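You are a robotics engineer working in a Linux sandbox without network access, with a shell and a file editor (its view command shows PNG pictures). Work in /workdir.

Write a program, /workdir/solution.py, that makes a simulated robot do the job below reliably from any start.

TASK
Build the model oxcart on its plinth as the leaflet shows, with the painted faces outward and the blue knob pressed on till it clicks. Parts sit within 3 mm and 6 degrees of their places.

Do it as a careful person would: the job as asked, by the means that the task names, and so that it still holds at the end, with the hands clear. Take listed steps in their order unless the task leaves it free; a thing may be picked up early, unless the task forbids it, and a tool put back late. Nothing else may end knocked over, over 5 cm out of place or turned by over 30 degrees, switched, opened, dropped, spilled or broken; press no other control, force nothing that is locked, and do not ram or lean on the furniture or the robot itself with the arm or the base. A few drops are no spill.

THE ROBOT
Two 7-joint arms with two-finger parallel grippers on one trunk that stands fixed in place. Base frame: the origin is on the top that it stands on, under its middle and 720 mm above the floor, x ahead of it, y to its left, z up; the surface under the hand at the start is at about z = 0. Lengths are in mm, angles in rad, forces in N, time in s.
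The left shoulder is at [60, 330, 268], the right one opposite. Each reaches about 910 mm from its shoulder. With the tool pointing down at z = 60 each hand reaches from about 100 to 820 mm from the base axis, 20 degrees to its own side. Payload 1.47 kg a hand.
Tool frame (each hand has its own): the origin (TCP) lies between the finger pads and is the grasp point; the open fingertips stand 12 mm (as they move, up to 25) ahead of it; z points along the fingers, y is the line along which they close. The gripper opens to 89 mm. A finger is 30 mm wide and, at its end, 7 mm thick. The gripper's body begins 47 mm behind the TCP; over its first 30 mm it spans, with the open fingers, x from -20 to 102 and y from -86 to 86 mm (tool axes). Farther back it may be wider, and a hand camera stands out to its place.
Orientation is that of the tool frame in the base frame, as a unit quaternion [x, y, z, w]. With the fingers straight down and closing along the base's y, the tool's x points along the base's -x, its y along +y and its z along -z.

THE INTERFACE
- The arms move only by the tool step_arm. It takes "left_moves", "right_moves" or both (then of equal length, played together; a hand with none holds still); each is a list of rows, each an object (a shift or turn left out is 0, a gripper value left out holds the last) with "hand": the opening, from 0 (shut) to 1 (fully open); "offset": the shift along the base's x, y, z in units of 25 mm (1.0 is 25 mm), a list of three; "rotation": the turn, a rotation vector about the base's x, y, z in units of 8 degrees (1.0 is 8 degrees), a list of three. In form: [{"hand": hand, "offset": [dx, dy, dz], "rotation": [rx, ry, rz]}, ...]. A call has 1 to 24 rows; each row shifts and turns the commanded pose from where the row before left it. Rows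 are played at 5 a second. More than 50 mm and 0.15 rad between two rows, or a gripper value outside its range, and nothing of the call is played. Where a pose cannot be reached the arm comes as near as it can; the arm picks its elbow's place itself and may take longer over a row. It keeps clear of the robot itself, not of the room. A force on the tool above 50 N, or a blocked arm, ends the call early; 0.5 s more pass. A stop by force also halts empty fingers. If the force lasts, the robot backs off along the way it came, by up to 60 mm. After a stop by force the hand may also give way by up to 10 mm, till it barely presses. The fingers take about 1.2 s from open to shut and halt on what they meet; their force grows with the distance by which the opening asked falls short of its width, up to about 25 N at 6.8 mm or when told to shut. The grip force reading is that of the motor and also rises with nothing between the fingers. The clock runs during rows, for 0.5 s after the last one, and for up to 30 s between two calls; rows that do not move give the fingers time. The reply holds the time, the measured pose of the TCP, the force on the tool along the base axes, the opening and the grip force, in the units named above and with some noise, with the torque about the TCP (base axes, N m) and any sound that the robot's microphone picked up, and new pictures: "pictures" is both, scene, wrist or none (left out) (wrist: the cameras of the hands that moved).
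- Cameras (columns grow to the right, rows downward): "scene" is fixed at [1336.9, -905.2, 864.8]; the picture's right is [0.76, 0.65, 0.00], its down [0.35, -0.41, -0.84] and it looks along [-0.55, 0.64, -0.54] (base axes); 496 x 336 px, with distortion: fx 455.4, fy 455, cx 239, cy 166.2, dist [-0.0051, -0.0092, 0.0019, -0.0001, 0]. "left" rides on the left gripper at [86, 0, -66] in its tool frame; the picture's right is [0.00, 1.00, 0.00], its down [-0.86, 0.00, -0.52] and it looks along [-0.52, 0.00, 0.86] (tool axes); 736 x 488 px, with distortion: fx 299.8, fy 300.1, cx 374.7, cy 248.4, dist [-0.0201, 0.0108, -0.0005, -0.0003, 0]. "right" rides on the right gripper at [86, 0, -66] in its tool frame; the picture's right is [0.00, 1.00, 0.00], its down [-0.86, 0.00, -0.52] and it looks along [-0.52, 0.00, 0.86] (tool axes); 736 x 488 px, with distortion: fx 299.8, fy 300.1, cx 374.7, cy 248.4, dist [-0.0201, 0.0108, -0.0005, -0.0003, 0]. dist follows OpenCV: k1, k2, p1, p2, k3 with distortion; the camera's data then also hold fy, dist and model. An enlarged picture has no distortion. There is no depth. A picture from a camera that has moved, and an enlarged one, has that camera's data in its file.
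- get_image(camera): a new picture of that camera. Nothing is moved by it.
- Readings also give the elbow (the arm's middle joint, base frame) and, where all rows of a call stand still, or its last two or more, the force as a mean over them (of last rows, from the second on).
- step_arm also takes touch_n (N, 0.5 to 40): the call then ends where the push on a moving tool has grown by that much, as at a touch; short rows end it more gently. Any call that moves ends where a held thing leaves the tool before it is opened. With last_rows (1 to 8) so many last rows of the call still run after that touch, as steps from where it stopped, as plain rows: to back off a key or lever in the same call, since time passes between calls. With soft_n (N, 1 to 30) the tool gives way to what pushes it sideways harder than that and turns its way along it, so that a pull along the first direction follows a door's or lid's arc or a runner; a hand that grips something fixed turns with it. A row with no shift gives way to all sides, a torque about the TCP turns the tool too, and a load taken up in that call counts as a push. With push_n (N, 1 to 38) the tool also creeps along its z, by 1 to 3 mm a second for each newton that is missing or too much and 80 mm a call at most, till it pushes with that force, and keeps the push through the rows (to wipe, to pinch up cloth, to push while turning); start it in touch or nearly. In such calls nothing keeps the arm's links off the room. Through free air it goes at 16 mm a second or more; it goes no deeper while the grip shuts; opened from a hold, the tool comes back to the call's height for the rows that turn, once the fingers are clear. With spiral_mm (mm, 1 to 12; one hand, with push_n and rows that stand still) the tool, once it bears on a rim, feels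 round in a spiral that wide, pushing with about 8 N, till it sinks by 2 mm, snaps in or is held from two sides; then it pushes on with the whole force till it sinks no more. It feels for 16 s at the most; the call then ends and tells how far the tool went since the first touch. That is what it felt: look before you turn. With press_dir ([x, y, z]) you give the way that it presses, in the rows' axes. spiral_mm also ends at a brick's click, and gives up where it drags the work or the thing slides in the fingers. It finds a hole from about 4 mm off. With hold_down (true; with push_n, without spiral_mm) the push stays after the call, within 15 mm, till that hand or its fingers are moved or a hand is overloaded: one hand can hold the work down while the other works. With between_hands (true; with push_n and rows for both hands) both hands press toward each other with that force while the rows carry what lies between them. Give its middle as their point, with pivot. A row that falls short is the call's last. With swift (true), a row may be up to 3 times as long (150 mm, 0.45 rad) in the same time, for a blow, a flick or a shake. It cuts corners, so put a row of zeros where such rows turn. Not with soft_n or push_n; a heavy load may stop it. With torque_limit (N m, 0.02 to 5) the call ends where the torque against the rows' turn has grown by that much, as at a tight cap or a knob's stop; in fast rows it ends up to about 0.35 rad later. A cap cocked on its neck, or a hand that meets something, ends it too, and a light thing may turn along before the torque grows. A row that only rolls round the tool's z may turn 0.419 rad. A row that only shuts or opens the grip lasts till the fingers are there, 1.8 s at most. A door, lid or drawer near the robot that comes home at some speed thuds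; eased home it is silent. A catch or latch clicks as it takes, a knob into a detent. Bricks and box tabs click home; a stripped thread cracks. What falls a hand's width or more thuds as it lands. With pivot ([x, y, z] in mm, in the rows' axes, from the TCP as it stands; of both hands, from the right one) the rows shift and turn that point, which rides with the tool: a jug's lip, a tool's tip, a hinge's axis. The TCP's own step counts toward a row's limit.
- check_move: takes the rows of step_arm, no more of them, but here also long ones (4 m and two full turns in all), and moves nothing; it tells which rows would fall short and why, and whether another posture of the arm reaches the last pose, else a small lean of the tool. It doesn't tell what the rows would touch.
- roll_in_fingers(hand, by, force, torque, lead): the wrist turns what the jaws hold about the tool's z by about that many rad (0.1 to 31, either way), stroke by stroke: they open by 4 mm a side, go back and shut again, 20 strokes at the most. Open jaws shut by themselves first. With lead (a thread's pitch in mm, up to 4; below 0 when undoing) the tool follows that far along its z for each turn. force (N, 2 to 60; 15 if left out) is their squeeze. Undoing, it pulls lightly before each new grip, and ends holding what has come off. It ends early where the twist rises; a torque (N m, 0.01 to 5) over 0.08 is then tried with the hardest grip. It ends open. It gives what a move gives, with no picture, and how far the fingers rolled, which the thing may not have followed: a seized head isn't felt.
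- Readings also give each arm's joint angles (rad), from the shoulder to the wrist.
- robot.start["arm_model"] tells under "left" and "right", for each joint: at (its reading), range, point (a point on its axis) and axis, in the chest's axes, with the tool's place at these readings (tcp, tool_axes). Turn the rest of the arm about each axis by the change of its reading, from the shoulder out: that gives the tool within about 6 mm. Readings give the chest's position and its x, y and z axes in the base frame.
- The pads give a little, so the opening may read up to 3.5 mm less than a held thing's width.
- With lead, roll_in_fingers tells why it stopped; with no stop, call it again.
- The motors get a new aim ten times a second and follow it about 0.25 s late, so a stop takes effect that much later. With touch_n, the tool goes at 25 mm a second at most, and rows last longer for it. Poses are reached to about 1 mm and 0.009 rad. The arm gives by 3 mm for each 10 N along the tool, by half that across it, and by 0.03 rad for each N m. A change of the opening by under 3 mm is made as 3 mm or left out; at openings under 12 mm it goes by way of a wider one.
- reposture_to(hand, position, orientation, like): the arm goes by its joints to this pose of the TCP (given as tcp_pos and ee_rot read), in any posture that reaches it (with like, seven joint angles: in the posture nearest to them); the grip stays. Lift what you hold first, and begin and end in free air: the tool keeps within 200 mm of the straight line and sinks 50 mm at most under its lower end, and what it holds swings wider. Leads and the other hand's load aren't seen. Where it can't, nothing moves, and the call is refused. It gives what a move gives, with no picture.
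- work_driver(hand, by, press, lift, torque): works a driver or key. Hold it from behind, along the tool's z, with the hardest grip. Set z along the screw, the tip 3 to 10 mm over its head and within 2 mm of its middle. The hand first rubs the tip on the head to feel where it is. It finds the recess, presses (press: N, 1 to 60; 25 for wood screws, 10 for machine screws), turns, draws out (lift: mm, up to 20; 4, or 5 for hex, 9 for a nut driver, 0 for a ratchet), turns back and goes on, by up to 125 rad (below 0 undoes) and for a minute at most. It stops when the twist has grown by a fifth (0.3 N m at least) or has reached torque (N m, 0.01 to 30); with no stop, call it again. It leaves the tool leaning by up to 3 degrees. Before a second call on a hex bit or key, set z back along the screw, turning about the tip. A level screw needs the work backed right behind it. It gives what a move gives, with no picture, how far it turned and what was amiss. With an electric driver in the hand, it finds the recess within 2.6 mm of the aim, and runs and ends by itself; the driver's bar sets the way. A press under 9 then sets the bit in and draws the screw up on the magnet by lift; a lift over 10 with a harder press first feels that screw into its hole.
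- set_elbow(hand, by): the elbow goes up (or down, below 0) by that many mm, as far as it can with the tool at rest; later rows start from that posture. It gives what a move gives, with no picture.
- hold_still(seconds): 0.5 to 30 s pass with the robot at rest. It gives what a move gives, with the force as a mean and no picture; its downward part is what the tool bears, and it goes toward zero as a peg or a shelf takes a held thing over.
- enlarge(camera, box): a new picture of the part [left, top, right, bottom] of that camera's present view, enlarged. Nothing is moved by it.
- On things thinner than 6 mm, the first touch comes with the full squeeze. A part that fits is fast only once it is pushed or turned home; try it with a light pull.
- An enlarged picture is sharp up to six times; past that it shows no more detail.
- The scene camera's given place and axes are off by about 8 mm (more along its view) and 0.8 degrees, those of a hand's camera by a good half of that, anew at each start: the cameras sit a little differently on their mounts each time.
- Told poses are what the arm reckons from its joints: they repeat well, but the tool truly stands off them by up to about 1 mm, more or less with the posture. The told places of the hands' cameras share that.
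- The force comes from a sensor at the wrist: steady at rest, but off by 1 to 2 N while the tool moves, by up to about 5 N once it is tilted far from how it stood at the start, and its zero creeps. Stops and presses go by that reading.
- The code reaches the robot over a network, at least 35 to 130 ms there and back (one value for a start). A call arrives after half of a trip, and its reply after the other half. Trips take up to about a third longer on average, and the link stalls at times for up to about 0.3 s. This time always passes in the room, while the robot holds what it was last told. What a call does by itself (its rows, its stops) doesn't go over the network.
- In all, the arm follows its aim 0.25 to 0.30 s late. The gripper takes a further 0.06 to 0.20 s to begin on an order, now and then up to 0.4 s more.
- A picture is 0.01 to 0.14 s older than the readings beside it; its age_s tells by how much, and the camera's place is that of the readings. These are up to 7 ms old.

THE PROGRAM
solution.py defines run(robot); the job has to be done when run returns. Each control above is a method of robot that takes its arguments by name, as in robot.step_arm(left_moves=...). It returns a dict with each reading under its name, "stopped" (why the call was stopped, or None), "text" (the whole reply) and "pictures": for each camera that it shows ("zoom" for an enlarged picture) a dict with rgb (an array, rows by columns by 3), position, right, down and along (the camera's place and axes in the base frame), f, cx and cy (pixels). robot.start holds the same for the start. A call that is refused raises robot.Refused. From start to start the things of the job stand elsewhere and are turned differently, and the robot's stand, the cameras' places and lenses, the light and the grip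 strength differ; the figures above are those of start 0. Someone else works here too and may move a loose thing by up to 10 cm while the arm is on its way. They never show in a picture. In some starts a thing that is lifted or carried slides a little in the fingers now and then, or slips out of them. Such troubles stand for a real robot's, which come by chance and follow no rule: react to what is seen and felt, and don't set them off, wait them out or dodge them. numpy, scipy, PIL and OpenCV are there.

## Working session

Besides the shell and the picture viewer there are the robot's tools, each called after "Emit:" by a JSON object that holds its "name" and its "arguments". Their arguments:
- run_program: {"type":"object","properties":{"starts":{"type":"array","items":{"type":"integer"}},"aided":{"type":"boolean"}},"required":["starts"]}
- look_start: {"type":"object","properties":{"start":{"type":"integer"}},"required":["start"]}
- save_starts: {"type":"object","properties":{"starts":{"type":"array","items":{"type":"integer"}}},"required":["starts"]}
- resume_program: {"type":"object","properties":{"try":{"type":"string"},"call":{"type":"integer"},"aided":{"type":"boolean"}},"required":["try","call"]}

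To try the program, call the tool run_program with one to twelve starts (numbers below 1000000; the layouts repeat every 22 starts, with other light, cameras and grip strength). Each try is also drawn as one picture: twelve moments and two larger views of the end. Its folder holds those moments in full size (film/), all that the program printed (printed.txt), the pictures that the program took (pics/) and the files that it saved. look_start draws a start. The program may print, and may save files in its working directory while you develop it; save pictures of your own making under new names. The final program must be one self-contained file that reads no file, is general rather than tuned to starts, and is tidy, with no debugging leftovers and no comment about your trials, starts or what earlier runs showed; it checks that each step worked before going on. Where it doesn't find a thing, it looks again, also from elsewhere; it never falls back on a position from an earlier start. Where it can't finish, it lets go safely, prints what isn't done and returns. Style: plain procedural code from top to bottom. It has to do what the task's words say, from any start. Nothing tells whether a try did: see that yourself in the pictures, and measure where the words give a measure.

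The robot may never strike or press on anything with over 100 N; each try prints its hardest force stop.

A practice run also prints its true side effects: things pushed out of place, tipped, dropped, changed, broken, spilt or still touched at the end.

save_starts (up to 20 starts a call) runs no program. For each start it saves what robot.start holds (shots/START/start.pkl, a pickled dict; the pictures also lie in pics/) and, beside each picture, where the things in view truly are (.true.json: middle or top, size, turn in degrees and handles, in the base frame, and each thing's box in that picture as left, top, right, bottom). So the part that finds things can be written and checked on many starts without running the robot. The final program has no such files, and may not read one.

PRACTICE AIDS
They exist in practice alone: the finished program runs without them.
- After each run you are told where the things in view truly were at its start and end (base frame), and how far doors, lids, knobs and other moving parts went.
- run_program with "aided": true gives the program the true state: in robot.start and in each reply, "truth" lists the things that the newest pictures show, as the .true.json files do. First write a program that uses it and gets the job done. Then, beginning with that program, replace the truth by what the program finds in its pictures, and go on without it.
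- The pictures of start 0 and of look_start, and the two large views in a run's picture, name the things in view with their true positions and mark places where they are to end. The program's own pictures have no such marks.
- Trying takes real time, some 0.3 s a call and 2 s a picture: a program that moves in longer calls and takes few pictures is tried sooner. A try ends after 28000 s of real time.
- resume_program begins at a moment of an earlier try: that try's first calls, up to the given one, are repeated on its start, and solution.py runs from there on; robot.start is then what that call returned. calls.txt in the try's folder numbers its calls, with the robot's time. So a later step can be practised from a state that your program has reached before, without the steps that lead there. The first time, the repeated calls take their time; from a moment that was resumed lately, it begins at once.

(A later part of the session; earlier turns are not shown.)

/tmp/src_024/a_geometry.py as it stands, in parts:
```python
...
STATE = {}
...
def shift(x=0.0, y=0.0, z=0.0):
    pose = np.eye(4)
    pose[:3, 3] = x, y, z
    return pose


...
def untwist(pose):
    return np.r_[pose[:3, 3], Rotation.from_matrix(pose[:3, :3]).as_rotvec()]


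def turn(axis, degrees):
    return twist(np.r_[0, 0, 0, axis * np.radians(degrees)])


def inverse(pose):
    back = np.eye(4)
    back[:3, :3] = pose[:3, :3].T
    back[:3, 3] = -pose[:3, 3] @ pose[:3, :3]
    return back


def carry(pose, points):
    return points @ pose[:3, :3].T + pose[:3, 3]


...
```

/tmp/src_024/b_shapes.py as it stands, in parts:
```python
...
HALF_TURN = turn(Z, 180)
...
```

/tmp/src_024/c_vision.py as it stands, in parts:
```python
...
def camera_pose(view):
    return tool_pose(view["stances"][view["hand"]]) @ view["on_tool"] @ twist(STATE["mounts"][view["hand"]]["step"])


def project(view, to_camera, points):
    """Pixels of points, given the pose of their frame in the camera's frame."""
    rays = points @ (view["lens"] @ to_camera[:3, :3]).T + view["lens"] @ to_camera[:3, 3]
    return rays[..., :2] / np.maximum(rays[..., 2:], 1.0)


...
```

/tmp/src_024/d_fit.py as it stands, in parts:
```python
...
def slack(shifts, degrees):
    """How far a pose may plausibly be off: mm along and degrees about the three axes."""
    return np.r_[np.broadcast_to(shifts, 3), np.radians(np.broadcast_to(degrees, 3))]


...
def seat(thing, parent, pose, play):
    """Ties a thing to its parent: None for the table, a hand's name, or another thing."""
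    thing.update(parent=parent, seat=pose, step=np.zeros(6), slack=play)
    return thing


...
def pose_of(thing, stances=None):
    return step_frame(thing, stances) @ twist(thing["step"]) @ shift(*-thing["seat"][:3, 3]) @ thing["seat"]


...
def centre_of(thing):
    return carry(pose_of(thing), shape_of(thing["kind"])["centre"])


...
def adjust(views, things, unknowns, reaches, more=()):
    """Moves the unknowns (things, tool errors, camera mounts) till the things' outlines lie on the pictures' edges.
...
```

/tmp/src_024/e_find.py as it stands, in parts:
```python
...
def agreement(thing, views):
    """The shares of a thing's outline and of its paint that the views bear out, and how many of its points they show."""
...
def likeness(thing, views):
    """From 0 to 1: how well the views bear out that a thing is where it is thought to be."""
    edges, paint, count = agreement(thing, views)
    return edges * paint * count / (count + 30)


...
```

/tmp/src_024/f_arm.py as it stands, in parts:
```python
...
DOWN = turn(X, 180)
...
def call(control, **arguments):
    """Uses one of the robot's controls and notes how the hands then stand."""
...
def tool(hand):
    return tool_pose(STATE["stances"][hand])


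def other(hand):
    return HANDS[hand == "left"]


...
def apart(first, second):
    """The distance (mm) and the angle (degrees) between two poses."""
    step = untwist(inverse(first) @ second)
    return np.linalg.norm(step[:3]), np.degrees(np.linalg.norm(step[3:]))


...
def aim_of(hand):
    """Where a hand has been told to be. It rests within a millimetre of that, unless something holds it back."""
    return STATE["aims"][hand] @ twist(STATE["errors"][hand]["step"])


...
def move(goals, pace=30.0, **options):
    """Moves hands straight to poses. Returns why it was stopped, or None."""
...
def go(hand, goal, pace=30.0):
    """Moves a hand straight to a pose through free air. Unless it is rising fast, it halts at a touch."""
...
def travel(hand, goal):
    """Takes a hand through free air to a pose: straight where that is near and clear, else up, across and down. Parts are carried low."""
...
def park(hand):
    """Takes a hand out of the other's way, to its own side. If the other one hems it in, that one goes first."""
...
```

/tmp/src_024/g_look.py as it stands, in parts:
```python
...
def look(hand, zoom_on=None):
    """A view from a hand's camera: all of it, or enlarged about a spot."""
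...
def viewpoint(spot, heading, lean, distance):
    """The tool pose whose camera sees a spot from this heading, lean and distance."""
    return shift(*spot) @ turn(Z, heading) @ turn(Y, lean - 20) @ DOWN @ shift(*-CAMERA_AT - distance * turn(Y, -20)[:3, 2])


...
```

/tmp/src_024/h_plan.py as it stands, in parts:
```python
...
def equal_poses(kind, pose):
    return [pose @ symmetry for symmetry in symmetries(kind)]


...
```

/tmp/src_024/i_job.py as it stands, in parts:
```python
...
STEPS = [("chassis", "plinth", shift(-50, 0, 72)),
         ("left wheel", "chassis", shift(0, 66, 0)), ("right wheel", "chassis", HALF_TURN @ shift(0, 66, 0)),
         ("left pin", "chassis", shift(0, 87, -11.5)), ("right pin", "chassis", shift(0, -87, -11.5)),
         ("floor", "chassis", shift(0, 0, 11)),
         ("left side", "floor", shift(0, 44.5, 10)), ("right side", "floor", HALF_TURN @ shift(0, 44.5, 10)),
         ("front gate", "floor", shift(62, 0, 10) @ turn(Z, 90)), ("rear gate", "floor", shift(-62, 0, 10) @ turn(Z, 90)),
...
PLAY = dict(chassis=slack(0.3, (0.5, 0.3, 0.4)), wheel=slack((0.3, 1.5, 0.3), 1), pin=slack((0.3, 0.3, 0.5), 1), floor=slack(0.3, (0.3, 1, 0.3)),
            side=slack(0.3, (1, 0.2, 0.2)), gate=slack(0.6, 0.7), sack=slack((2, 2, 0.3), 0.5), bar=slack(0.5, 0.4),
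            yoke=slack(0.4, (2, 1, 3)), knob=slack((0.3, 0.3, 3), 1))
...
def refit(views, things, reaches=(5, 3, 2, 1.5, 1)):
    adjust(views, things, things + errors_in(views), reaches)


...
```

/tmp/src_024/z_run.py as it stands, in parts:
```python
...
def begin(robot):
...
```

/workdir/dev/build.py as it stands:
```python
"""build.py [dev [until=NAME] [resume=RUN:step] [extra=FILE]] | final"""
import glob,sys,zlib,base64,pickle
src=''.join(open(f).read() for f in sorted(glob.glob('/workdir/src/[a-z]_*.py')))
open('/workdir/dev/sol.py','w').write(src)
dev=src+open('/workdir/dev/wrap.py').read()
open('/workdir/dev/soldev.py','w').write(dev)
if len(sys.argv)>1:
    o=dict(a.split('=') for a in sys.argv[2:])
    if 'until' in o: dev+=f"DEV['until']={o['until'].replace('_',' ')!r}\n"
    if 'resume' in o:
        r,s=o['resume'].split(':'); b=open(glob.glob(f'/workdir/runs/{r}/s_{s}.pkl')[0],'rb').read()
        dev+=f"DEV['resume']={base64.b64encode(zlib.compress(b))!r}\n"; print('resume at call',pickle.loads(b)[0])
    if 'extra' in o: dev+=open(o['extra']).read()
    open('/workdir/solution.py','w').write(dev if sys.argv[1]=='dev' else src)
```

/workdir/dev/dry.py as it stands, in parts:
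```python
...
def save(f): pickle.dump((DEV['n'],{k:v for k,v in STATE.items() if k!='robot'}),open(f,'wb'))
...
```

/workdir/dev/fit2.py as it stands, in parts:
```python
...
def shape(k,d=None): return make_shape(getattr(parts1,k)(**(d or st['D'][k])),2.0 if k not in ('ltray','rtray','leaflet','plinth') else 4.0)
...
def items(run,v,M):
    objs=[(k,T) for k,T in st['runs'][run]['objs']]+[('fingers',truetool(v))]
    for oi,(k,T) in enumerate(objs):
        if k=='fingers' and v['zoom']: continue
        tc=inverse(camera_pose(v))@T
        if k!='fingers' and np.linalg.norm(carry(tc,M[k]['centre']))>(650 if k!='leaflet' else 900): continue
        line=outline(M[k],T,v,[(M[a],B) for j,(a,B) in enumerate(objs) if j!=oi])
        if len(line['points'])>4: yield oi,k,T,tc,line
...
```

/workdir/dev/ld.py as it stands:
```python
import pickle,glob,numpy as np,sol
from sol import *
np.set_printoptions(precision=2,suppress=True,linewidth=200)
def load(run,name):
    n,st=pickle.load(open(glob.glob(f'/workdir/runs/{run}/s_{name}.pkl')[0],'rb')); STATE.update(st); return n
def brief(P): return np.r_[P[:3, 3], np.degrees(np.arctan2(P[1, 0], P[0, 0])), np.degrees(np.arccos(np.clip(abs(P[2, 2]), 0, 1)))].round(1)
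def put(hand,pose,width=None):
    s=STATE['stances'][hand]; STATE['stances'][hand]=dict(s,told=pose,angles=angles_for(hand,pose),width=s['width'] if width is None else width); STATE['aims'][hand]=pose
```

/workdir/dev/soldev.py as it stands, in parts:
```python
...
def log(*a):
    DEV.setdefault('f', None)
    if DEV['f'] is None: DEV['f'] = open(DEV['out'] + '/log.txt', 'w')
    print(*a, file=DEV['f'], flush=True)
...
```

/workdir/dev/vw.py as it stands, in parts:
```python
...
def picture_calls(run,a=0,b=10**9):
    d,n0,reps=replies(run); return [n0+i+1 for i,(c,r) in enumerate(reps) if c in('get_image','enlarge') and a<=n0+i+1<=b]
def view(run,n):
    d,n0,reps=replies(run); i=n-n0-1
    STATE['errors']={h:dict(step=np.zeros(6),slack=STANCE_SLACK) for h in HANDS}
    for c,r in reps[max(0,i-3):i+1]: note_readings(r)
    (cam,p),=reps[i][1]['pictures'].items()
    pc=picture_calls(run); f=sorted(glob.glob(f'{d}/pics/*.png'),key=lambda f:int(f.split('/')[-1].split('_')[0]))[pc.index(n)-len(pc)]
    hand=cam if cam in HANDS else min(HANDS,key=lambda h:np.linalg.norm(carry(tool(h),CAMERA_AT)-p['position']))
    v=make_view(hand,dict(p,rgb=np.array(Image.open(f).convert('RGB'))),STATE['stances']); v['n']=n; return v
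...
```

```bash
cd /workdir/dev; cat > t22.py <<'E'
import re,glob,sys,collections,numpy as np
R=collections.defaultdict(list)
for d in sorted(glob.glob(f'/workdir/runs/{sys.argv[1]}_start*')):
    step=None
    for l in open(d+'/log.txt'):
        if l.startswith('=='): step=' '.join(l.split()[1:]).split(' call')[0]
        num=lambda:[float(x) for x in re.findall(r'-?\d+\.?\d*',l)]
        if l.startswith('  before'): b=num(); sp=0; tc=0
        if 'spiral_mm' in l: sp=1
        if l.startswith('  after'): a=num(); R[step].append((d.split('start')[1],b,a,sp))
for k,v in R.items():
    lat=[np.hypot(*b[:2]) for _,b,a,sp in v]
    bad=[f"{s}:({b[0]:.1f},{b[1]:.1f}){'S'*sp}>{a[6]:.0f}" for s,b,a,sp in v if sp or a[6]>1.5]
    print(k,len(v),'lat %.1f/%.1f'%(np.median(lat),max(lat)),*bad[:9])
E
./py t22.py 024; grep -c . ../runs/024_start17/log.txt; ./lg 024_start17 513 545 140 | grep -v hold
```

```text
chassis 12 lat 0.9/1.7 11:(0.9,1.5)S>-0 17:(1.2,-0.5)S>-6 20:(0.5,-0.8)S>-1
left wheel 24 lat 24.2/49.4
right wheel 25 lat 46.1/49.0 20:(1.8,-48.4)>21
left pin 12 lat 5.6/7.3 11:(6.5,0.9)S>-2
right pin 13 lat 5.1/7.5 11:(4.8,1.0)S>-1 12:(5.7,0.2)S>-3 21:(5.3,1.8)S>-7 41:(-6.9,1.7)S>-3
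left side 15 lat 1.0/2.3 12:(-0.7,2.2)S>4 12:(0.4,1.1)>7 12:(0.4,1.3)S>0 15:(-1.4,0.3)S>-0 31:(-0.9,0.2)S>-1
right side 12 lat 1.0/4.3 11:(-0.4,-0.7)S>1 20:(0.3,-1.7)S>-1 29:(-4.3,-0.3)S>-1 41:(0.9,-1.3)S>-1
front gate 28 lat 1.3/17.9 18:(-1.5,1.0)S>23 18:(-0.2,-1.3)>36 18:(12.3,-0.3)>12 18:(6.0,0.1)>14 18:(17.9,-0.3)>13 18:(-1.4,-1.4)>11 18:(-0.9,-0.9)>10 18:(-0.6,-1.8)>10 18:(-0.6,-1.8)>9
rear gate 27 lat 1.4/14.5 12:(-2.0,1.4)S>-6 17:(-2.2,-1.2)>3 17:(-2.2,-0.7)>3 17:(-3.2,-0.7)>3 17:(-4.2,-0.5)>3 17:(-4.3,-0.8)>7 17:(-0.8,-0.6)>2 17:(-1.3,-0.6)>2 17:(-1.2,-0.7)>2
front sack 10 lat 1.4/2.4
rear sack 11 lat 1.6/15.2
front bar 11 lat 1.8/2.8 11:(-1.7,-0.4)S>-0 15:(2.0,-0.6)>2 31:(0.2,1.8)S>0 41:(0.8,1.0)S>-1 8:(-1.7,0.8)S>1
rear bar 10 lat 1.3/1.8 31:(0.1,-1.3)S>-28 41:(0.4,1.2)S>-6 8:(1.2,-1.3)S>-6
yoke 9 lat 1.5/2.1 11:(0.3,0.3)S>1 15:(1.2,-0.9)S>0 20:(0.0,-0.7)S>-6 21:(-1.6,-0.2)S>1 29:(-1.3,0.0)S>1 41:(-1.2,-1.1)S>1
knob 9 lat 0.8/3.4 11:(-1.1,0.1)S>2 15:(-0.8,-0.2)S>-0 16:(-0.1,0.4)S>1 17:(-0.5,-0.4)S>0 20:(0.8,-0.3)>2 21:(-1.0,0.5)S>1 29:(3.4,-0.3)S>2
1246
 fit [514, 516] plinth[0 0.3 -0 0 -0.1 0.1][0.88 0.64 111] gate[-0.1 -0.1 0 -0.1 -0.1 -0.1][0.81 0.63 183]
 517 step1 t12 l[378.4 -15.8 202.4 91.5 0.6] w6.1 F[0.4 -0.2 -0.1] 
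 before [-2.2 -0.7 -59.9 0 0.2 0.3]
 518 step24 t4 l[378.7 -15.6 165.8 92 0.8] w6.1 F[0.4 0 0] 
 519 step17 t4 l[377.8 -16.5 145.2 92 0.7] w6.1 F[0.2 -0.5 1] TOUCH
 521 step3 t4 l[378 -15.9 145.2 92 0.6] w6.1 F[0 0 1.3] TOUCH
 523 step3 t4 l[377.9 -16.1 145.2 92 0.6] w6.1 F[0.2 0 1.3] TOUCH
 525 step3 t4 l[377.9 -16.4 145.4 92 0.6] w6.1 F[0.3 0.2 1.1] TOUCH
 after [-2 -1.2 -2.9 -0 0.1 -0.2] left 2.9
 527 step8 t12 l[378.1 -16.3 204.2 92 0.8] w6.1 F[0.3 -0.4 -0.1] 
 fit [529, 531] plinth[-0.2 -0.1 -0 0 -0 0][0.9 0.63 111] gate[0.2 -0.1 -0.5 -0.2 -0.9 -0.3][0.8 0.63 180]
 532 step1 t12 l[378 -15.4 203.5 92.5 2] w6.1 F[0.5 0 0.2] 
 before [-3.2 -0.7 -60.3 0.2 -0.2 -0.1]
 533 step24 t4 l[378.4 -15.5 166.5 92.5 1.8] w6.1 F[0.4 -0.2 0.1] 
 534 step17 t4 l[378 -15.7 146.6 92.5 1.8] w6.1 F[0.2 -0.5 1.1] TOUCH
 536 step4 t4 l[377.9 -15.9 146.2 92.6 1.6] w6.1 F[0.4 -0.3 1] TOUCH
 538 step3 t4 l[377.9 -16 145.8 92.6 1.5] w6.1 F[0.2 0.2 1.4] TOUCH
 540 step3 t4 l[377.7 -16.1 145.7 92.6 1.5] w6.1 F[0.2 -0.1 1.7] TOUCH
 after [-1.6 -0.4 -2.9 0 0.1 -0.1] left 2.9
 542 step8 t12 l[377.8 -15.5 204.6 92.6 1.6] w6.1 F[0.4 -0.1 0.2] 
 fit [544, 546] plinth[0.2 -0 0 0 -0 -0][0.91 0.59 110] gate[-0.1 -0 -0.3 -0.1 -0.5 -0.1][0.77 0.65 180]
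```

```bash
cd /workdir/dev; python - <<'E'
from PIL import Image
W=Image.new('RGB',(1472,488))
for i,n in enumerate((514,516)): W.paste(Image.open(f'/workdir/runs/024_start17/o{n:04d}.jpg').resize((736,488)),(i*736,0))
W.save('/tmp/m.png')
E
./lg 024_start17 490 513 140 | grep -E "fit|take"
```

```text
 fit [494, 496] plinth[0.3 0.4 0 0.1 0.1 -0.1][0.86 0.58 120] gate[0.2 0.1 -0.3 -0.4 -1.3 -0.3][0.8 0.64 184]
 fit [499, 501] plinth[-0.3 -0.2 0 -0 0 0][0.87 0.65 110] gate[0.5 0.1 -1.6 0.3 0.6 0.4][0.82 0.65 181]
```

View /tmp/m.png

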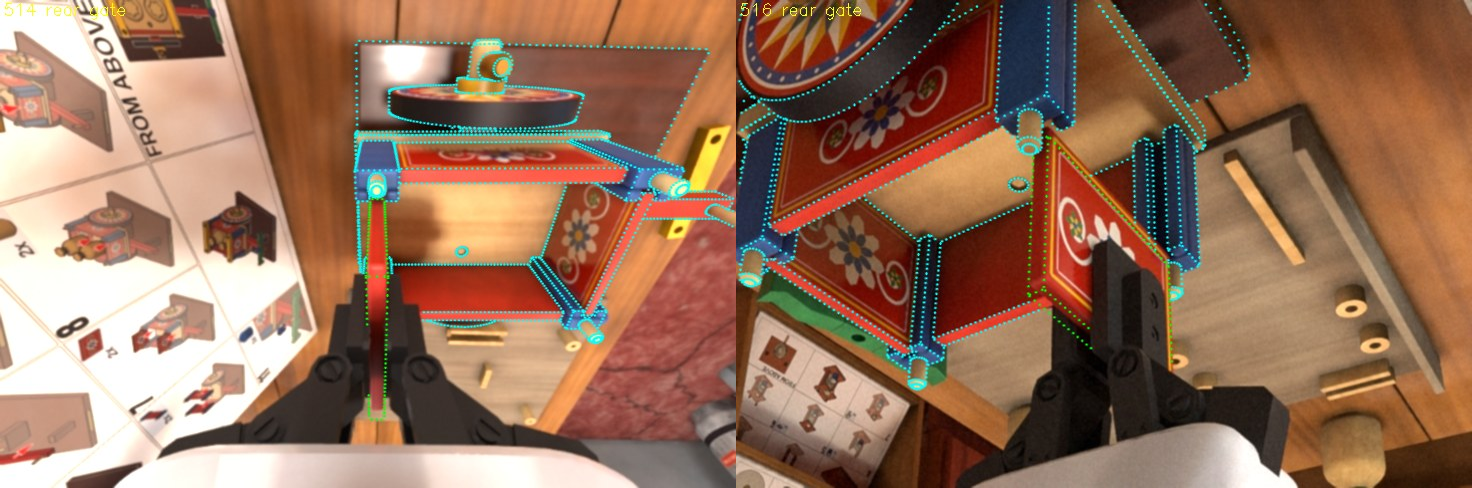

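```bash
cd /workdir/dev; cat > e7.py <<'E'

def run(robot):
    begin(robot); STATE['things']=[STATE['tables']]
    def err(h,g): return untwist(tool(h)@inverse(g)@shift(*g[:3,3]))[:3]-g[:3,3], np.degrees(untwist(tool(h)@inverse(g))[3:])
    def show(t,h,g): e,r=err(h,g); return f"{t}{(tool(h)-g)[:3,3].round(1)}{r.round(1)}".replace('. ',' ').replace('  ',' ')
    for h,p,yaw in (('right',(430,-120,260),90),('right',(600,-60,250),0),('left',(380,60,260),-90),('left',(520,60,260),60)):
        if h=='left': go('right',shift(400,-350,330)@DOWN@HALF_TURN)
        g=shift(*p)@turn(Z,yaw)@DOWN@HALF_TURN; go(h,shift(0,0,20)@g); go(h,g,8); call('hold_still',seconds=0.5); out=[show('a',h,g)]
        for i in range(3):
            move({h:g@inverse(tool(h))@aim_of(h)},3); out.append(show('c',h,g))
        bias=aim_of(h)@inverse(g)
        for d in (5,15,40):
            gg=shift(0,0,-d)@g; move({h:shift(0,0,-d)@bias@g},1.5,touch_n=4); out.append(show('d',h,gg))
        print(h,*out,'bias',(bias@g-g)[:3,3].round(1))
E
python build.py dev extra=e7.py
```

```text
(no output)
```

Emit:
{"name": "run_program", "arguments": {"starts": [0], "aided": true}}

```text
start 0: the program crashed; ended at 9 s after 4 calls; force stops 0; side effects: none; picture: runs/025_start0/film.png
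truly, at the start (base frame, mm): dark plinth middle [472.0, -18.0, 37.0], turned 88.0 degrees; red chassis middle [488.0, -289.0, 40.0], turned 92.0 degrees; painted wheel middle [513.0, -373.0, 63.0], turned -178.0 degrees; brass linchpin middle [664.0, -118.0, 21.0], turned -145.0 degrees; painted wheel middle [507.0, -202.0, 63.0], turned 2.0 degrees; brass linchpin middle [678.0, -12.0, 21.0], turned -22.0 degrees; cart floor middle [447.0, 161.0, 21.0], turned 90.0 degrees; painted cart side middle [450.0, 268.0, 50.0], turned -90.0 degrees; painted cart side middle [450.0, 313.0, 50.0], turned 90.0 degrees; painted end gate middle [414.0, 363.0, 37.0], turned -180.0 degrees; painted end gate middle [514.0, 364.0, 37.0], turned -180.0 degrees; little coffee sack middle [454.0, 473.0, 37.0], turned -59.0 degrees; little coffee sack middle [603.0, 411.0, 40.0], turned -154.0 degrees; yellow tie bar middle [561.0, 186.0, 14.0], turned 90.0 degrees; yellow tie bar middle [603.0, 186.0, 14.0], turned 90.0 degrees; green yoke middle [648.0, 186.0, 20.0], turned 90.0 degrees
truly, at the end (base frame, mm): dark plinth middle [472.0, -18.0, 37.0], turned 88.0 degrees; red chassis middle [488.0, -289.0, 40.0], turned 92.0 degrees; painted wheel middle [513.0, -373.0, 63.0], turned -178.0 degrees; brass linchpin middle [664.0, -118.0, 21.0], turned -145.0 degrees; painted wheel middle [507.0, -202.0, 63.0], turned 2.0 degrees; brass linchpin middle [678.0, -12.0, 21.0], turned -22.0 degrees; cart floor middle [447.0, 161.0, 21.0], turned 90.0 degrees; painted cart side middle [450.0, 268.0, 50.0], turned -90.0 degrees; painted cart side middle [450.0, 313.0, 50.0], turned 90.0 degrees; painted end gate middle [414.0, 363.0, 37.0], turned -180.0 degrees; painted end gate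 middle [514.0, 364.0, 37.0], turned -180.0 degrees; little coffee sack middle [454.0, 473.0, 37.0], turned -59.0 degrees; little coffee sack middle [603.0, 411.0, 40.0], turned -154.0 degrees; yellow tie bar middle [561.0, 186.0, 14.0], turned 90.0 degrees; yellow tie bar middle [603.0, 186.0, 14.0], turned 90.0 degrees; green yoke middle [648.0, 186.0, 20.0], turned 90.0 degrees
Traceback (most recent call last):
  File "solution.py", line 2205, in run
    g=shift(*p)@turn(Z,yaw)@DOWN@HALF_TURN; go(h,shift(0,0,20)@g); go(h,g,8); call('hold_still',seconds=0.5); out=[show('a',h,g)]
                                                                   ~~^^^^^^^
  File "solution.py", line 970, in go
    raise Trouble(f"the {hand} hand does not reach its place")
<run_path>.Trouble: the right hand does not reach its place
```

```bash
cd /workdir/dev; sed -i 's/go(h,shift(0,0,20)@g)/travel(h,shift(0,0,20)@g)/; s/go(.right.,shift(400,-350,330)@DOWN@HALF_TURN)/park("right")/; s/(430,-120,260),90/(430,-120,260),-60/' e7.py; python build.py dev extra=e7.py
```

```text
(no output)
```

Emit:
{"name": "run_program", "arguments": {"starts": [0], "aided": true}}

```text
start 0: the program ran to its end; ended at 70 s after 37 calls; force stops 0; side effects: none; picture: runs/026_start0/film.png
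truly, at the start (base frame, mm): dark plinth middle [472.0, -18.0, 37.0], turned 88.0 degrees; red chassis middle [488.0, -289.0, 40.0], turned 92.0 degrees; painted wheel middle [513.0, -373.0, 63.0], turned -178.0 degrees; brass linchpin middle [664.0, -118.0, 21.0], turned -145.0 degrees; painted wheel middle [507.0, -202.0, 63.0], turned 2.0 degrees; brass linchpin middle [678.0, -12.0, 21.0], turned -22.0 degrees; cart floor middle [447.0, 161.0, 21.0], turned 90.0 degrees; painted cart side middle [450.0, 268.0, 50.0], turned -90.0 degrees; painted cart side middle [450.0, 313.0, 50.0], turned 90.0 degrees; painted end gate middle [414.0, 363.0, 37.0], turned -180.0 degrees; painted end gate middle [514.0, 364.0, 37.0], turned -180.0 degrees; little coffee sack middle [454.0, 473.0, 37.0], turned -59.0 degrees; little coffee sack middle [603.0, 411.0, 40.0], turned -154.0 degrees; yellow tie bar middle [561.0, 186.0, 14.0], turned 90.0 degrees; yellow tie bar middle [603.0, 186.0, 14.0], turned 90.0 degrees; green yoke middle [648.0, 186.0, 20.0], turned 90.0 degrees
truly, at the end (base frame, mm): dark plinth middle [472.0, -18.0, 37.0], turned 88.0 degrees; red chassis middle [488.0, -289.0, 40.0], turned 92.0 degrees; painted wheel middle [513.0, -373.0, 63.0], turned -178.0 degrees; brass linchpin middle [664.0, -118.0, 21.0], turned -145.0 degrees; painted wheel middle [507.0, -202.0, 63.0], turned 2.0 degrees; brass linchpin middle [678.0, -12.0, 21.0], turned -22.0 degrees; cart floor middle [447.0, 161.0, 21.0], turned 90.0 degrees; painted cart side middle [450.0, 268.0, 50.0], turned -90.0 degrees; painted cart side middle [450.0, 313.0, 50.0], turned 90.0 degrees; painted end gate middle [414.0, 363.0, 37.0], turned -180.0 degrees; painted end gate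 middle [514.0, 364.0, 37.0], turned -180.0 degrees; little coffee sack middle [454.0, 473.0, 37.0], turned -59.0 degrees; little coffee sack middle [603.0, 411.0, 40.0], turned -154.0 degrees; yellow tie bar middle [561.0, 186.0, 14.0], turned 90.0 degrees; yellow tie bar middle [603.0, 186.0, 14.0], turned 90.0 degrees; green yoke middle [648.0, 186.0, 20.0], turned 90.0 degrees
right a[-0.1 -0.2 0.4][-0.1 -0.1 0.1] c[-0.4 -0.3 -0.8][-0.1 -0.1 0.1] c[0.7 0.4 0.3][ 0.3 0.3 -0.4] c[-0.9 0.4 0.3][-0.2 -0.1 0.3] d[-0.2 -0.1 -0.1][-0.2 -0.1 0.3] d[-0.3 -0.3 -0.1][-0.2 -0.1 0.3] d[ 0.5 0.1 -0.5][-0.2 -0.1 0.3] bias [-0.2  0.1  0.1]
right a[-0.2 0  0.1][ 0  0.1 -0 ] c[-0.2 0  0.1][ 0  0.1 -0 ] c[-0.2 0  0.1][ 0  0.1 -0 ] c[ 0.8 0.5 -0.1][ 0  0.1 -0 ] d[ 1  0.1 -0.5][-0.1 -0.6 -0 ] d[ 0.6 0.2 -0.1][-0.1 -0.6 -0 ] d[ 0.6 0.5 -0.4][-0.1 -0.6 -0 ] bias [ 0.6  0.  -0.3]
left a[-0.3 -0.3 -0.2][-0.1 -0.1 -0 ] c[ 0.4 0.7 -0.1][-0.1 -0.1 -0 ] c[ 0.1 -0.5 0 ][ 0.3 0.2 -0 ] c[-0.1 -0.3 -0.2][-0.1 -0.1 -0 ] d[-0.3 -0.5 0 ][-0.1 -0.1 -0 ] d[-0.2 -0.2 -0.2][-0.1 -0.1 -0 ] d[-0.5 -0.2 -0.5][-0.1 -0.1 -0 ] bias [-0.2  0.1  0.3]
left a[0.2 0.1 0 ][0.1 0.3 0.2] c[ 0  0 -0.3][ 0 -0.5 -0.4] c[-0.1 0 -0.1][-0.3 -0  0.2] c[-0.1 -0.3 0 ][0.1 0.2 0.1] d[ 0 -0.3 0.2][0.1 0.2 0.2] d[-0.3 -0.2 0.5][0.1 0.2 0.1] d[-0.3 0.2 -0.2][0.1 0.2 0.3] bias [-0.1 -0.1  0.4]
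```

```bash
cd /workdir/dev; cat > t23.py <<'E'
from vw import *
import sys,os
names=[s[0] for s in STEPS]
for name in [a.replace('_',' ') for a in sys.argv[1:]]:
    out=[]
    for s in (8,11,12,15,16,18,20,21,29,31,41):
        run=f'024_start{s}'; nxt=(names+['press'])[names.index(name)+1].replace(' ','_')
        if not os.path.exists(f'/workdir/runs/{run}/s_{nxt}.pkl'):
            if name!='rear gate': continue
            nxt={12:'t550',18:'t514'}[s]
        n=load(run,nxt); vs=[view(run,c) for c in picture_calls(run,0,n)[-2:]]
        step=STEPS[names.index(name)]
        t=STATE['built'].get(name) or min([t for t in STATE['things'] if t['kind']=='gate'],key=lambda t:np.linalg.norm(centre_of(t)-(pose_of(STATE['built']['floor'])@step[2])[:3,3]))
        par=STATE['built'][step[1]]; place=min(equal_poses(t['kind'],step[2]),key=lambda e:apart(pose_of(par)@e,pose_of(t))[1]); t['lost']=False
        seat(t,par,place,PLAY[t['kind']]); refit(vs,[b for b in STATE['built'].values() if b is not t]+[t]); a=agreement(t,vs); l=likeness(t,vs)
        t['slack']=slack(3,4); adjust(vs,[t],[t],(5,3,2,1.5,1)); b=agreement(t,vs)
        out.append(f"{s}:{a[0]:.2f},{a[1]:.2f},{a[2]}={l:.2f}|{b[0]:.2f}={likeness(t,vs):.2f}d{np.linalg.norm(t['step'][:3]):.1f}")
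    print(name,*out)
E
./py t23.py front_gate rear_gate rear_sack left_pin right_wheel
```

```text
front gate 8:0.86,0.53,121=0.37|0.95=0.39d2.9 11:0.74,0.54,115=0.32|0.88=0.38d2.7 12:0.96,0.53,110=0.40|0.77=0.32d4.1 15:0.86,0.64,117=0.44|0.92=0.43d3.3 16:0.77,0.60,115=0.37|0.82=0.38d3.3 18:0.81,0.59,129=0.39|0.97=0.47d3.7 20:0.97,0.64,135=0.51|0.89=0.45d0.8 21:0.84,0.52,110=0.35|0.98=0.40d2.4 29:0.74,0.53,124=0.32|0.94=0.40d3.4 31:0.85,0.50,110=0.34|0.97=0.40d2.6 41:0.76,0.60,104=0.35|0.85=0.35d1.8
rear gate 8:0.88,0.49,99=0.33|0.91=0.36d1.4 11:0.92,0.46,116=0.33|0.93=0.32d3.5 12:0.70,0.44,97=0.23|0.87=0.27d1.4 15:0.95,0.49,122=0.38|0.83=0.32d2.7 16:0.82,0.53,112=0.34|0.81=0.34d3.1 18:0.74,0.58,107=0.33|0.91=0.40d2.4 20:0.91,0.50,113=0.36|0.83=0.33d3.5 21:0.80,0.45,115=0.29|0.82=0.30d3.4 29:0.76,0.57,124=0.35|0.79=0.35d2.6 31:0.97,0.48,114=0.37|0.81=0.30d4.0 41:0.74,0.53,112=0.31|0.81=0.32d2.3
rear sack 8:0.84,0.57,207=0.42|0.86=0.44d1.7 11:0.81,0.67,236=0.48|0.79=0.47d0.7 15:0.69,0.73,217=0.44|0.73=0.46d1.4 16:0.85,0.56,202=0.42|0.85=0.41d1.9 20:0.86,0.70,222=0.52|0.86=0.53d0.3 21:0.80,0.75,230=0.53|0.78=0.52d1.2 29:0.81,0.54,224=0.39|0.82=0.39d0.3 31:0.86,0.72,221=0.54|0.86=0.55d2.0 41:0.86,0.55,211=0.41|0.85=0.41d0.2
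left pin 8:0.86,0.74,68=0.44|0.89=0.45d0.5 11:0.83,0.73,69=0.42|0.85=0.41d0.4 12:0.90,0.72,88=0.48|0.91=0.50d0.8 15:0.86,0.70,70=0.42|0.93=0.42d1.1 16:0.86,0.74,70=0.45|0.86=0.46d0.5 18:0.95,0.76,88=0.54|0.93=0.52d0.6 20:0.84,0.73,68=0.42|0.89=0.45d0.7 21:0.65,0.77,68=0.35|0.84=0.46d0.5 29:0.88,0.68,82=0.44|0.87=0.47d0.4 31:0.87,0.82,88=0.53|0.92=0.55d1.0 41:0.92,0.75,76=0.49|0.94=0.52d1.1
right wheel 8:0.93,0.79,613=0.70|0.93=0.70d1.3 11:0.93,0.84,500=0.74|0.93=0.74d0.9 12:0.92,0.82,491=0.72|0.93=0.72d0.4 15:0.90,0.77,486=0.66|0.91=0.66d0.9 16:0.96,0.79,509=0.72|0.96=0.72d0.7 18:0.95,0.80,483=0.71|0.95=0.71d0.6 20:0.94,0.78,504=0.69|0.94=0.68d0.4 21:0.94,0.81,494=0.72|0.94=0.71d0.6 29:0.93,0.79,503=0.70|0.94=0.71d0.7 31:0.92,0.80,490=0.69|0.92=0.69d0.5 41:0.94,0.78,497=0.70|0.94=0.69d0.6
```

```bash
cd /workdir/dev; grep -B3 -A3 "TROUBLE" ../runs/024_start15/log.txt | grep -E "TROUBLE|fit|search|take" | sed -E 's/([0-9])\.([] ])/\1\2/g; s/ +/ /g; s/\[ /[/g; s/ \]/]/g' | cut -c1-150 | head -8; grep -E "search pin" ../runs/024_start15/log.txt | sed -E 's/([0-9])\.([] ])/\1\2/g; s/ +/ /g' | cut -c1-60; for s in 16 29; do echo "## $s"; ./ev 024_start$s 100 | grep -B1 -A3 "was stopped" | cut -c1-120; done; echo "## 21"; ./ev 024_start21 100 | sed -n 7,26p | cut -c1-120;  echo "## 20"; ./ev 024_start20 100 | grep -A3 TROUBLE| cut -c1-120
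```

```text
 fit [179] pin[1.1 0.3 -0.5 -0.6 -1.9 0][0.89 0.46 34]
 TROUBLE 179 the pin is not where it was
 fit [197] pin[0.1 0.9 -0.1 1.9 -0.1 -0][0.74 0.5 34]
 TROUBLE 197 the pin is not where it was
 fit [215] pin[-0.3 1.5 -0.6 1.2 0.6 0][0.62 0.49 34]
 TROUBLE 215 the pin is not where it was
 search pin 16 0.59[ 692 -279 -0 1 1] 0.56[ 692 -279 -0 -18 
 search pin 16 0.52[ 328 -134 0 108 1] 0.51[ 328 -134 0 -8 1
 search pin 3 0.64[ 328 -135 0 74 1] 0.64[ 328 -135 0 72 1] 
 search pin 3 0.61[ 691 -279 0 -39 1] 0.61[ 691 -279 0 88 0]
 search pin 3 0.62[ 692 -279 0 110 1] 0.60[ 692 -279 0 46 0]
## 16
 take wheel right [502.7 -429.7 63.2 178.6 0.3] tool [502.5 -429.6 106.1 -1.4 0.3] cost 0.13 open 29.4 cpu 107
 TROUBLE 101 the right hand was stopped in row 13 (right hand): the held thing left the tool; the commanded pose is now 
 TROUBLE 102 the wheel slipped out of the fingers
== left wheel call 114 cpu 110
 take wheel right [507.2 -260 63.2 -1.1 0.1] tool [507.2 -260 106.1 -1.1 0.1] cost 0.13 open 29.4 cpu 111
## 29
 take side left [439.4 335.1 19.7 0.1 0.3] tool [439.7 335.1 83.4 0.1 0.3] cost 2.25 open 25.6 cpu 217
 TROUBLE 439 the left hand was stopped in row 4 (left hand): the held thing left the tool; the commanded pose is now the
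 TROUBLE 440 the side slipped out of the fingers
== right side call 452 cpu 221
 take side left [439.5 334.9 20 0.1 0.2] tool [468.6 334.8 79.2 0.1 15.1] cost 2.39 open 25.6 cpu 227
## 21
== right wheel call 134 cpu 105
 take wheel right [507.6 -260.3 63 -0.2 0.7] tool [507.7 -259.8 105.9 -0.2 0.7] cost 0.08 open 29.4 cpu 106
 TROUBLE 146 the right hand was stopped in row 20 (right hand): the held thing left the tool; the commanded pose is now 
 TROUBLE 147 the wheel slipped out of the fingers
== right wheel call 171 cpu 111
 take wheel right [457 -238.1 61.1 92.5 0.2] tool [456.9 -238 104 -87.5 0.2] cost 0.00 open 29.4 cpu 111
 confirm right wheel [0.15 0.23 -1.15 -0.06 0 0.09] [0.15 0.23 -1.15 -0.06 0 0.09] [0.95 0.81 493]
== left pin call 214 cpu 114
 take pin right [453.9 -491.2 -0.6 -163.3 0.6] tool [448.1 -481.2 47.9 -58.2 14.6] cost 2.20 open 30.8 cpu 120
 confirm left pin [-0.36 -0.18 0.25 0.98 3.35 0] [-0.36 -0.18 0.25 0.98 3.35 0] [0.82 0.79 68]
== right pin call 251 cpu 123
 take pin right [699.8 -408 -0.3 -17.7 0.6] tool [702.2 -419.2 48.3 102.3 14.4] cost 2.00 open 30.8 cpu 128
 TROUBLE 291 the pin is not to be seen in its place
 confirm right pin [5.33 -0.93 0.05 0.73 5.17 -0.05] [0 0 0 0 0 0] [0.46 0.44 38]
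== right pin call 329 cpu 137
 take pin right [426.1 -174.3 19.2 54 80.9] tool [437.9 -201.2 38.4 113.7 24.1] cost 4.82 open 30.8 cpu 308
 put_down pin
 TROUBLE 349 no grip was found in which the pin can be set in
== right pin call 350 cpu 317
 take pin right [451.6 -345.3 11.9 -134.7 89.9] tool [450.2 -343.9 33 -45 0.1] cost 7.41 open 22.7 cpu 370
## 20
 TROUBLE 473 the front gate does not sit in its place
 confirm front gate [2.95 -1.3 0.05 -0.37 -2.47 0.21] [0 0 0 0 0 0] [0.94 0.61 104]
== front gate call 474 cpu 156
 take gate right [479.4 -82.1 93.3 93.2 2.6] tool [477.2 -81.9 140.9 -86.8 2.6] cost 0.01 open 24.4 cpu 156
--
 TROUBLE 663 the rear sack does not sit in its place
 confirm rear sack [1.73 -1.74 -0.1 0.06 -0.31 0] [0 0 0 0 0 0] [0.75 0.61 208]
== rear sack call 664 cpu 189
 take sack right [389.8 -86.5 92.8 -12.8 0.2] tool [389.5 -86.4 174.5 -12.8 0.2] cost 0.09 open 47 cpu 189
```

```bash
cd /workdir/runs; python - <<'E'
from PIL import Image
im=Image.open('024_start29/film.png'); print(im.size)
import os; print(os.listdir('024_start29/film')[-6:])
w,h=im.size; im.crop((0,int(h*0.58),w,h)).save('/tmp/m.png')
E
```

```text
(1280, 1000)
['05_376s.png', '02_112s.png', '09_1216s.png', '10_1449s.png', '01_43s.png', '04_262s.png']
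```

View /tmp/m.png

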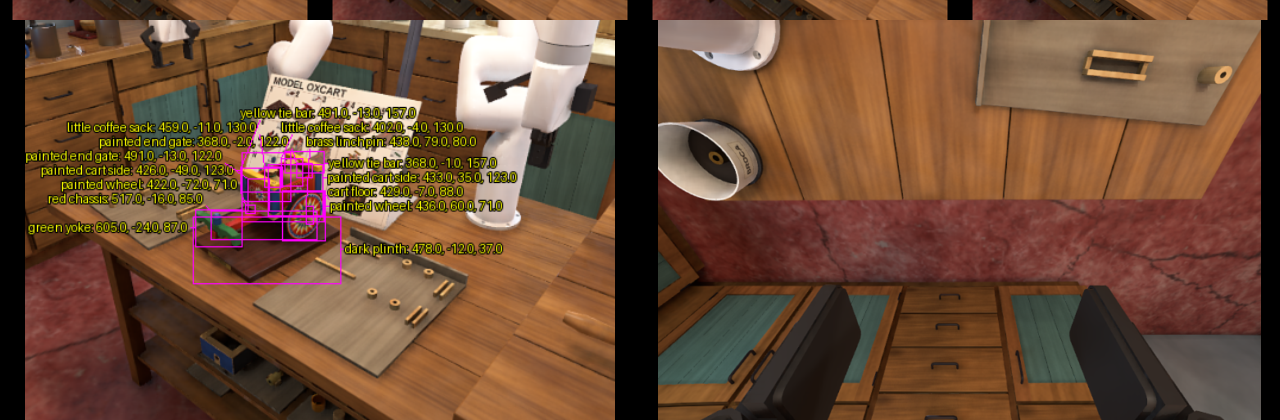

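```bash
cd /workdir; ls pics | head; ls runs | head -12 | tr '\n' ' '; ls runs/001*/pics runs/002*/pics runs/003*/pics 2>/dev/null | grep -c zoom; ls /tmp/*.png | tr '\n' ' '; grep -l -i leaflet dev/*.py | tr '\n' ' '
```

```text
002_start8 003_start0 004_start0 005_start9 006_start0 006_start1 006_start13 006_start14 006_start19 006_start2 006_start3 006_start4 88
/tmp/a.png /tmp/b.png /tmp/c.png /tmp/m.png /tmp/m0.png /tmp/m1.png /tmp/m2.png /tmp/m3.png dev/e1.py dev/e2.py dev/fit2.py dev/parts1.py dev/sol.py dev/soldev.py dev/t11.py dev/t12.py dev/t14.py dev/t4.py dev/t5.py dev/t6.py 
```

```bash
cd /workdir; python - <<'E'
import glob
from PIL import Image,ImageDraw
fs=sorted(glob.glob('runs/00[23]*/pics/*zoom*.png')); print(len(fs))
import numpy as np
fs=[f for f in fs if (np.array(Image.open(f).convert('RGB')).min(2)>140).mean()>0.3]
W=Image.new('RGB',(6*200,133*((len(fs)+5)//6)))
for i,f in enumerate(fs):
    im=Image.open(f).convert('RGB').resize((200,133)); ImageDraw.Draw(im).text((2,2),f[5:8]+f.split('/')[-1][:4],fill=(255,0,0)); W.paste(im,(i%6*200,i//6*133))
W.save('/tmp/m.png'); print(len(fs))
E
```

```text
44
2
```

View /tmp/m.png

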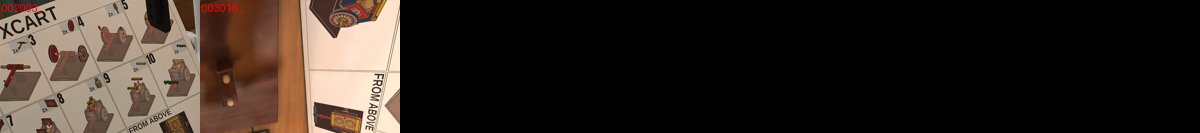

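```bash
cd /workdir/dev; cat > e8.py <<'E'

def build_cart():
    L=pose_of(next(t for t in STATE['things'] if t['kind']=='leaflet'))
    for hand,ys in (('left',(150,50)),('right',(-50,-150))):
        park(other(hand))
        for y in ys:
            spot=carry(L,np.array([-22.,y,41]))
            travel(hand,viewpoint(spot,np.degrees(np.arctan2(L[1,0],L[0,0])),50,260))
            look(hand); whole=dict(STATE['lenses'][hand],stances=STATE['stances']); p=project(whole,inverse(camera_pose(whole)),spot)
            call('enlarge',camera=hand,box=[int(n) for n in (p[0]-90,p[1]-60,p[0]+90,p[1]+60)])
    raise SystemExit
E
python build.py dev resume=024_start18:chassis extra=e8.py
```

```text
resume at call 50
```

Emit:
{"name": "resume_program", "arguments": {"try": "024_start18", "call": 50}}

```text
start 18: the program ran to its end; ended at 94 s after 18 calls; force stops 0; side effects: none; picture: runs/027_start18/film.png
truly, at the start (base frame, mm): dark plinth middle [492.0, -24.0, 37.0], turned 90.0 degrees; red chassis middle [484.0, -311.0, 40.0], turned 82.0 degrees; painted wheel middle [494.0, -398.0, 63.0], turned 172.0 degrees; brass linchpin middle [509.0, -184.0, 29.0], turned -99.0 degrees; painted wheel middle [518.0, -229.0, 63.0], turned -8.0 degrees; brass linchpin middle [448.0, -175.0, 29.0], turned 176.0 degrees; cart floor middle [437.0, 180.0, 21.0], turned 90.0 degrees; painted cart side middle [440.0, 288.0, 50.0], turned -90.0 degrees; painted cart side middle [440.0, 332.0, 50.0], turned 90.0 degrees; painted end gate middle [405.0, 383.0, 37.0], turned 180.0 degrees; painted end gate middle [505.0, 383.0, 37.0], turned 180.0 degrees; little coffee sack middle [632.0, 296.0, 45.0], turned 96.0 degrees; little coffee sack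 middle [636.0, 210.0, 45.0], turned -166.0 degrees; yellow tie bar middle [551.0, 205.0, 14.0], turned 90.0 degrees; yellow tie bar middle [643.0, 133.0, 14.0], turned 153.0 degrees; green yoke middle [489.0, 469.0, 12.0], turned -45.0 degrees
truly, at the end (base frame, mm): dark plinth middle [492.0, -24.0, 37.0], turned 90.0 degrees; red chassis middle [484.0, -311.0, 40.0], turned 82.0 degrees; painted wheel middle [494.0, -398.0, 63.0], turned 172.0 degrees; brass linchpin middle [509.0, -184.0, 29.0], turned -99.0 degrees; painted wheel middle [518.0, -229.0, 63.0], turned -8.0 degrees; brass linchpin middle [448.0, -175.0, 29.0], turned 176.0 degrees; cart floor middle [437.0, 180.0, 21.0], turned 90.0 degrees; painted cart side middle [440.0, 288.0, 50.0], turned -90.0 degrees; painted cart side middle [440.0, 332.0, 50.0], turned 90.0 degrees; painted end gate middle [405.0, 383.0, 37.0], turned 180.0 degrees; painted end gate middle [505.0, 383.0, 37.0], turned 180.0 degrees; little coffee sack middle [632.0, 296.0, 45.0], turned 96.0 degrees; little coffee sack middle [636.0, 210.0, 45.0], turned -166.0 degrees; yellow tie bar middle [551.0, 205.0, 14.0], turned 90.0 degrees; yellow tie bar middle [643.0, 133.0, 14.0], turned 153.0 degrees; green yoke middle [489.0, 469.0, 12.0], turned -45.0 degrees
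built 0 calls 68 cpu 2
```

```bash
cd /workdir; ls runs/027_start18/pics | grep png | tail -9 | tr '\n' ' '; python - <<'E'
import glob
from PIL import Image
fs=sorted(glob.glob('runs/027_start18/pics/*zoom*.png'))
W=Image.new('RGB',(1104,732))
for i,f in enumerate(fs): W.paste(Image.open(f).convert('RGB').resize((552,366)),(i%2*552,i//2*366))
W.save('/tmp/m.png')
E
```

```text
060_right.png 065_left.png 066_zoom.png 070_left.png 071_zoom.png 076_right.png 077_zoom.png 081_right.png 082_zoom.png 
```

View /tmp/m.png

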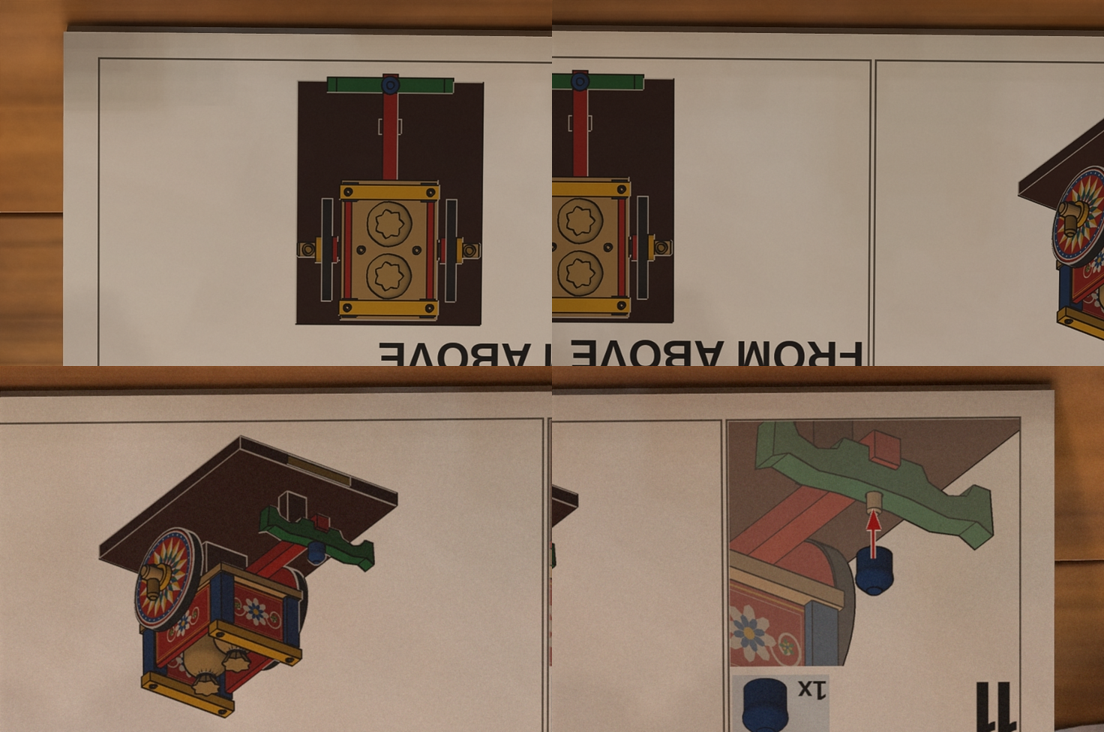

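```bash
cd /workdir; python - <<'E'
import cv2,numpy as np
from scipy.optimize import least_squares
im=cv2.imread('runs/027_start18/pics/066_zoom.png').astype(np.float32); g=cv2.GaussianBlur(im[...,2],(0,0),0.7); k=im.shape[1]/552
def ring(c,r0,r1):
    c=np.array(c)*k; best=None
    a=np.linspace(0,2*np.pi,90,endpoint=False); d=np.c_[np.cos(a),np.sin(a)]
    for dx in np.arange(-3,3.01,.1):
      for dy in np.arange(-3,3.01,.1):
        for r in np.arange(r0*k,r1*k,.25):
            p=(c+(dx,dy)+r*d).astype(np.float32); v=cv2.remap(g,p[None],None,cv2.INTER_LINEAR).mean()
            if best is None or v<best[0]: best=(v,c+(dx,dy),r)
    return best[1],best[2]
pegs=[ring(c,3,5)[0] for c in((349,191),(430,192),(349,308),(429,309))]
H=cv2.getPerspectiveTransform(np.float32(pegs),np.float32([(62,-44.5),(62,44.5),(-62,-44.5),(-62,44.5)]))
for c,r in(((389,223),(20,25)),((389,276),(20,25)),((361,250),(3,5)),((417,250),(3,5)),((391,85),(8,11))):
    p,rr=ring(c,*r); print(cv2.perspectiveTransform(np.float32([[p]]),H).round(1),round(rr/k*124/117,1))
E
```

```text
[[[28.1 -0.1]]] 23.4
[[[-27.9  -0. ]]] 23.4
[[[ -0.1 -30. ]]] 3.4
[[[ 0.1 30.1]]] 3.4
[[[ 1.755e+02 -1.000e-01]]] 8.9
```

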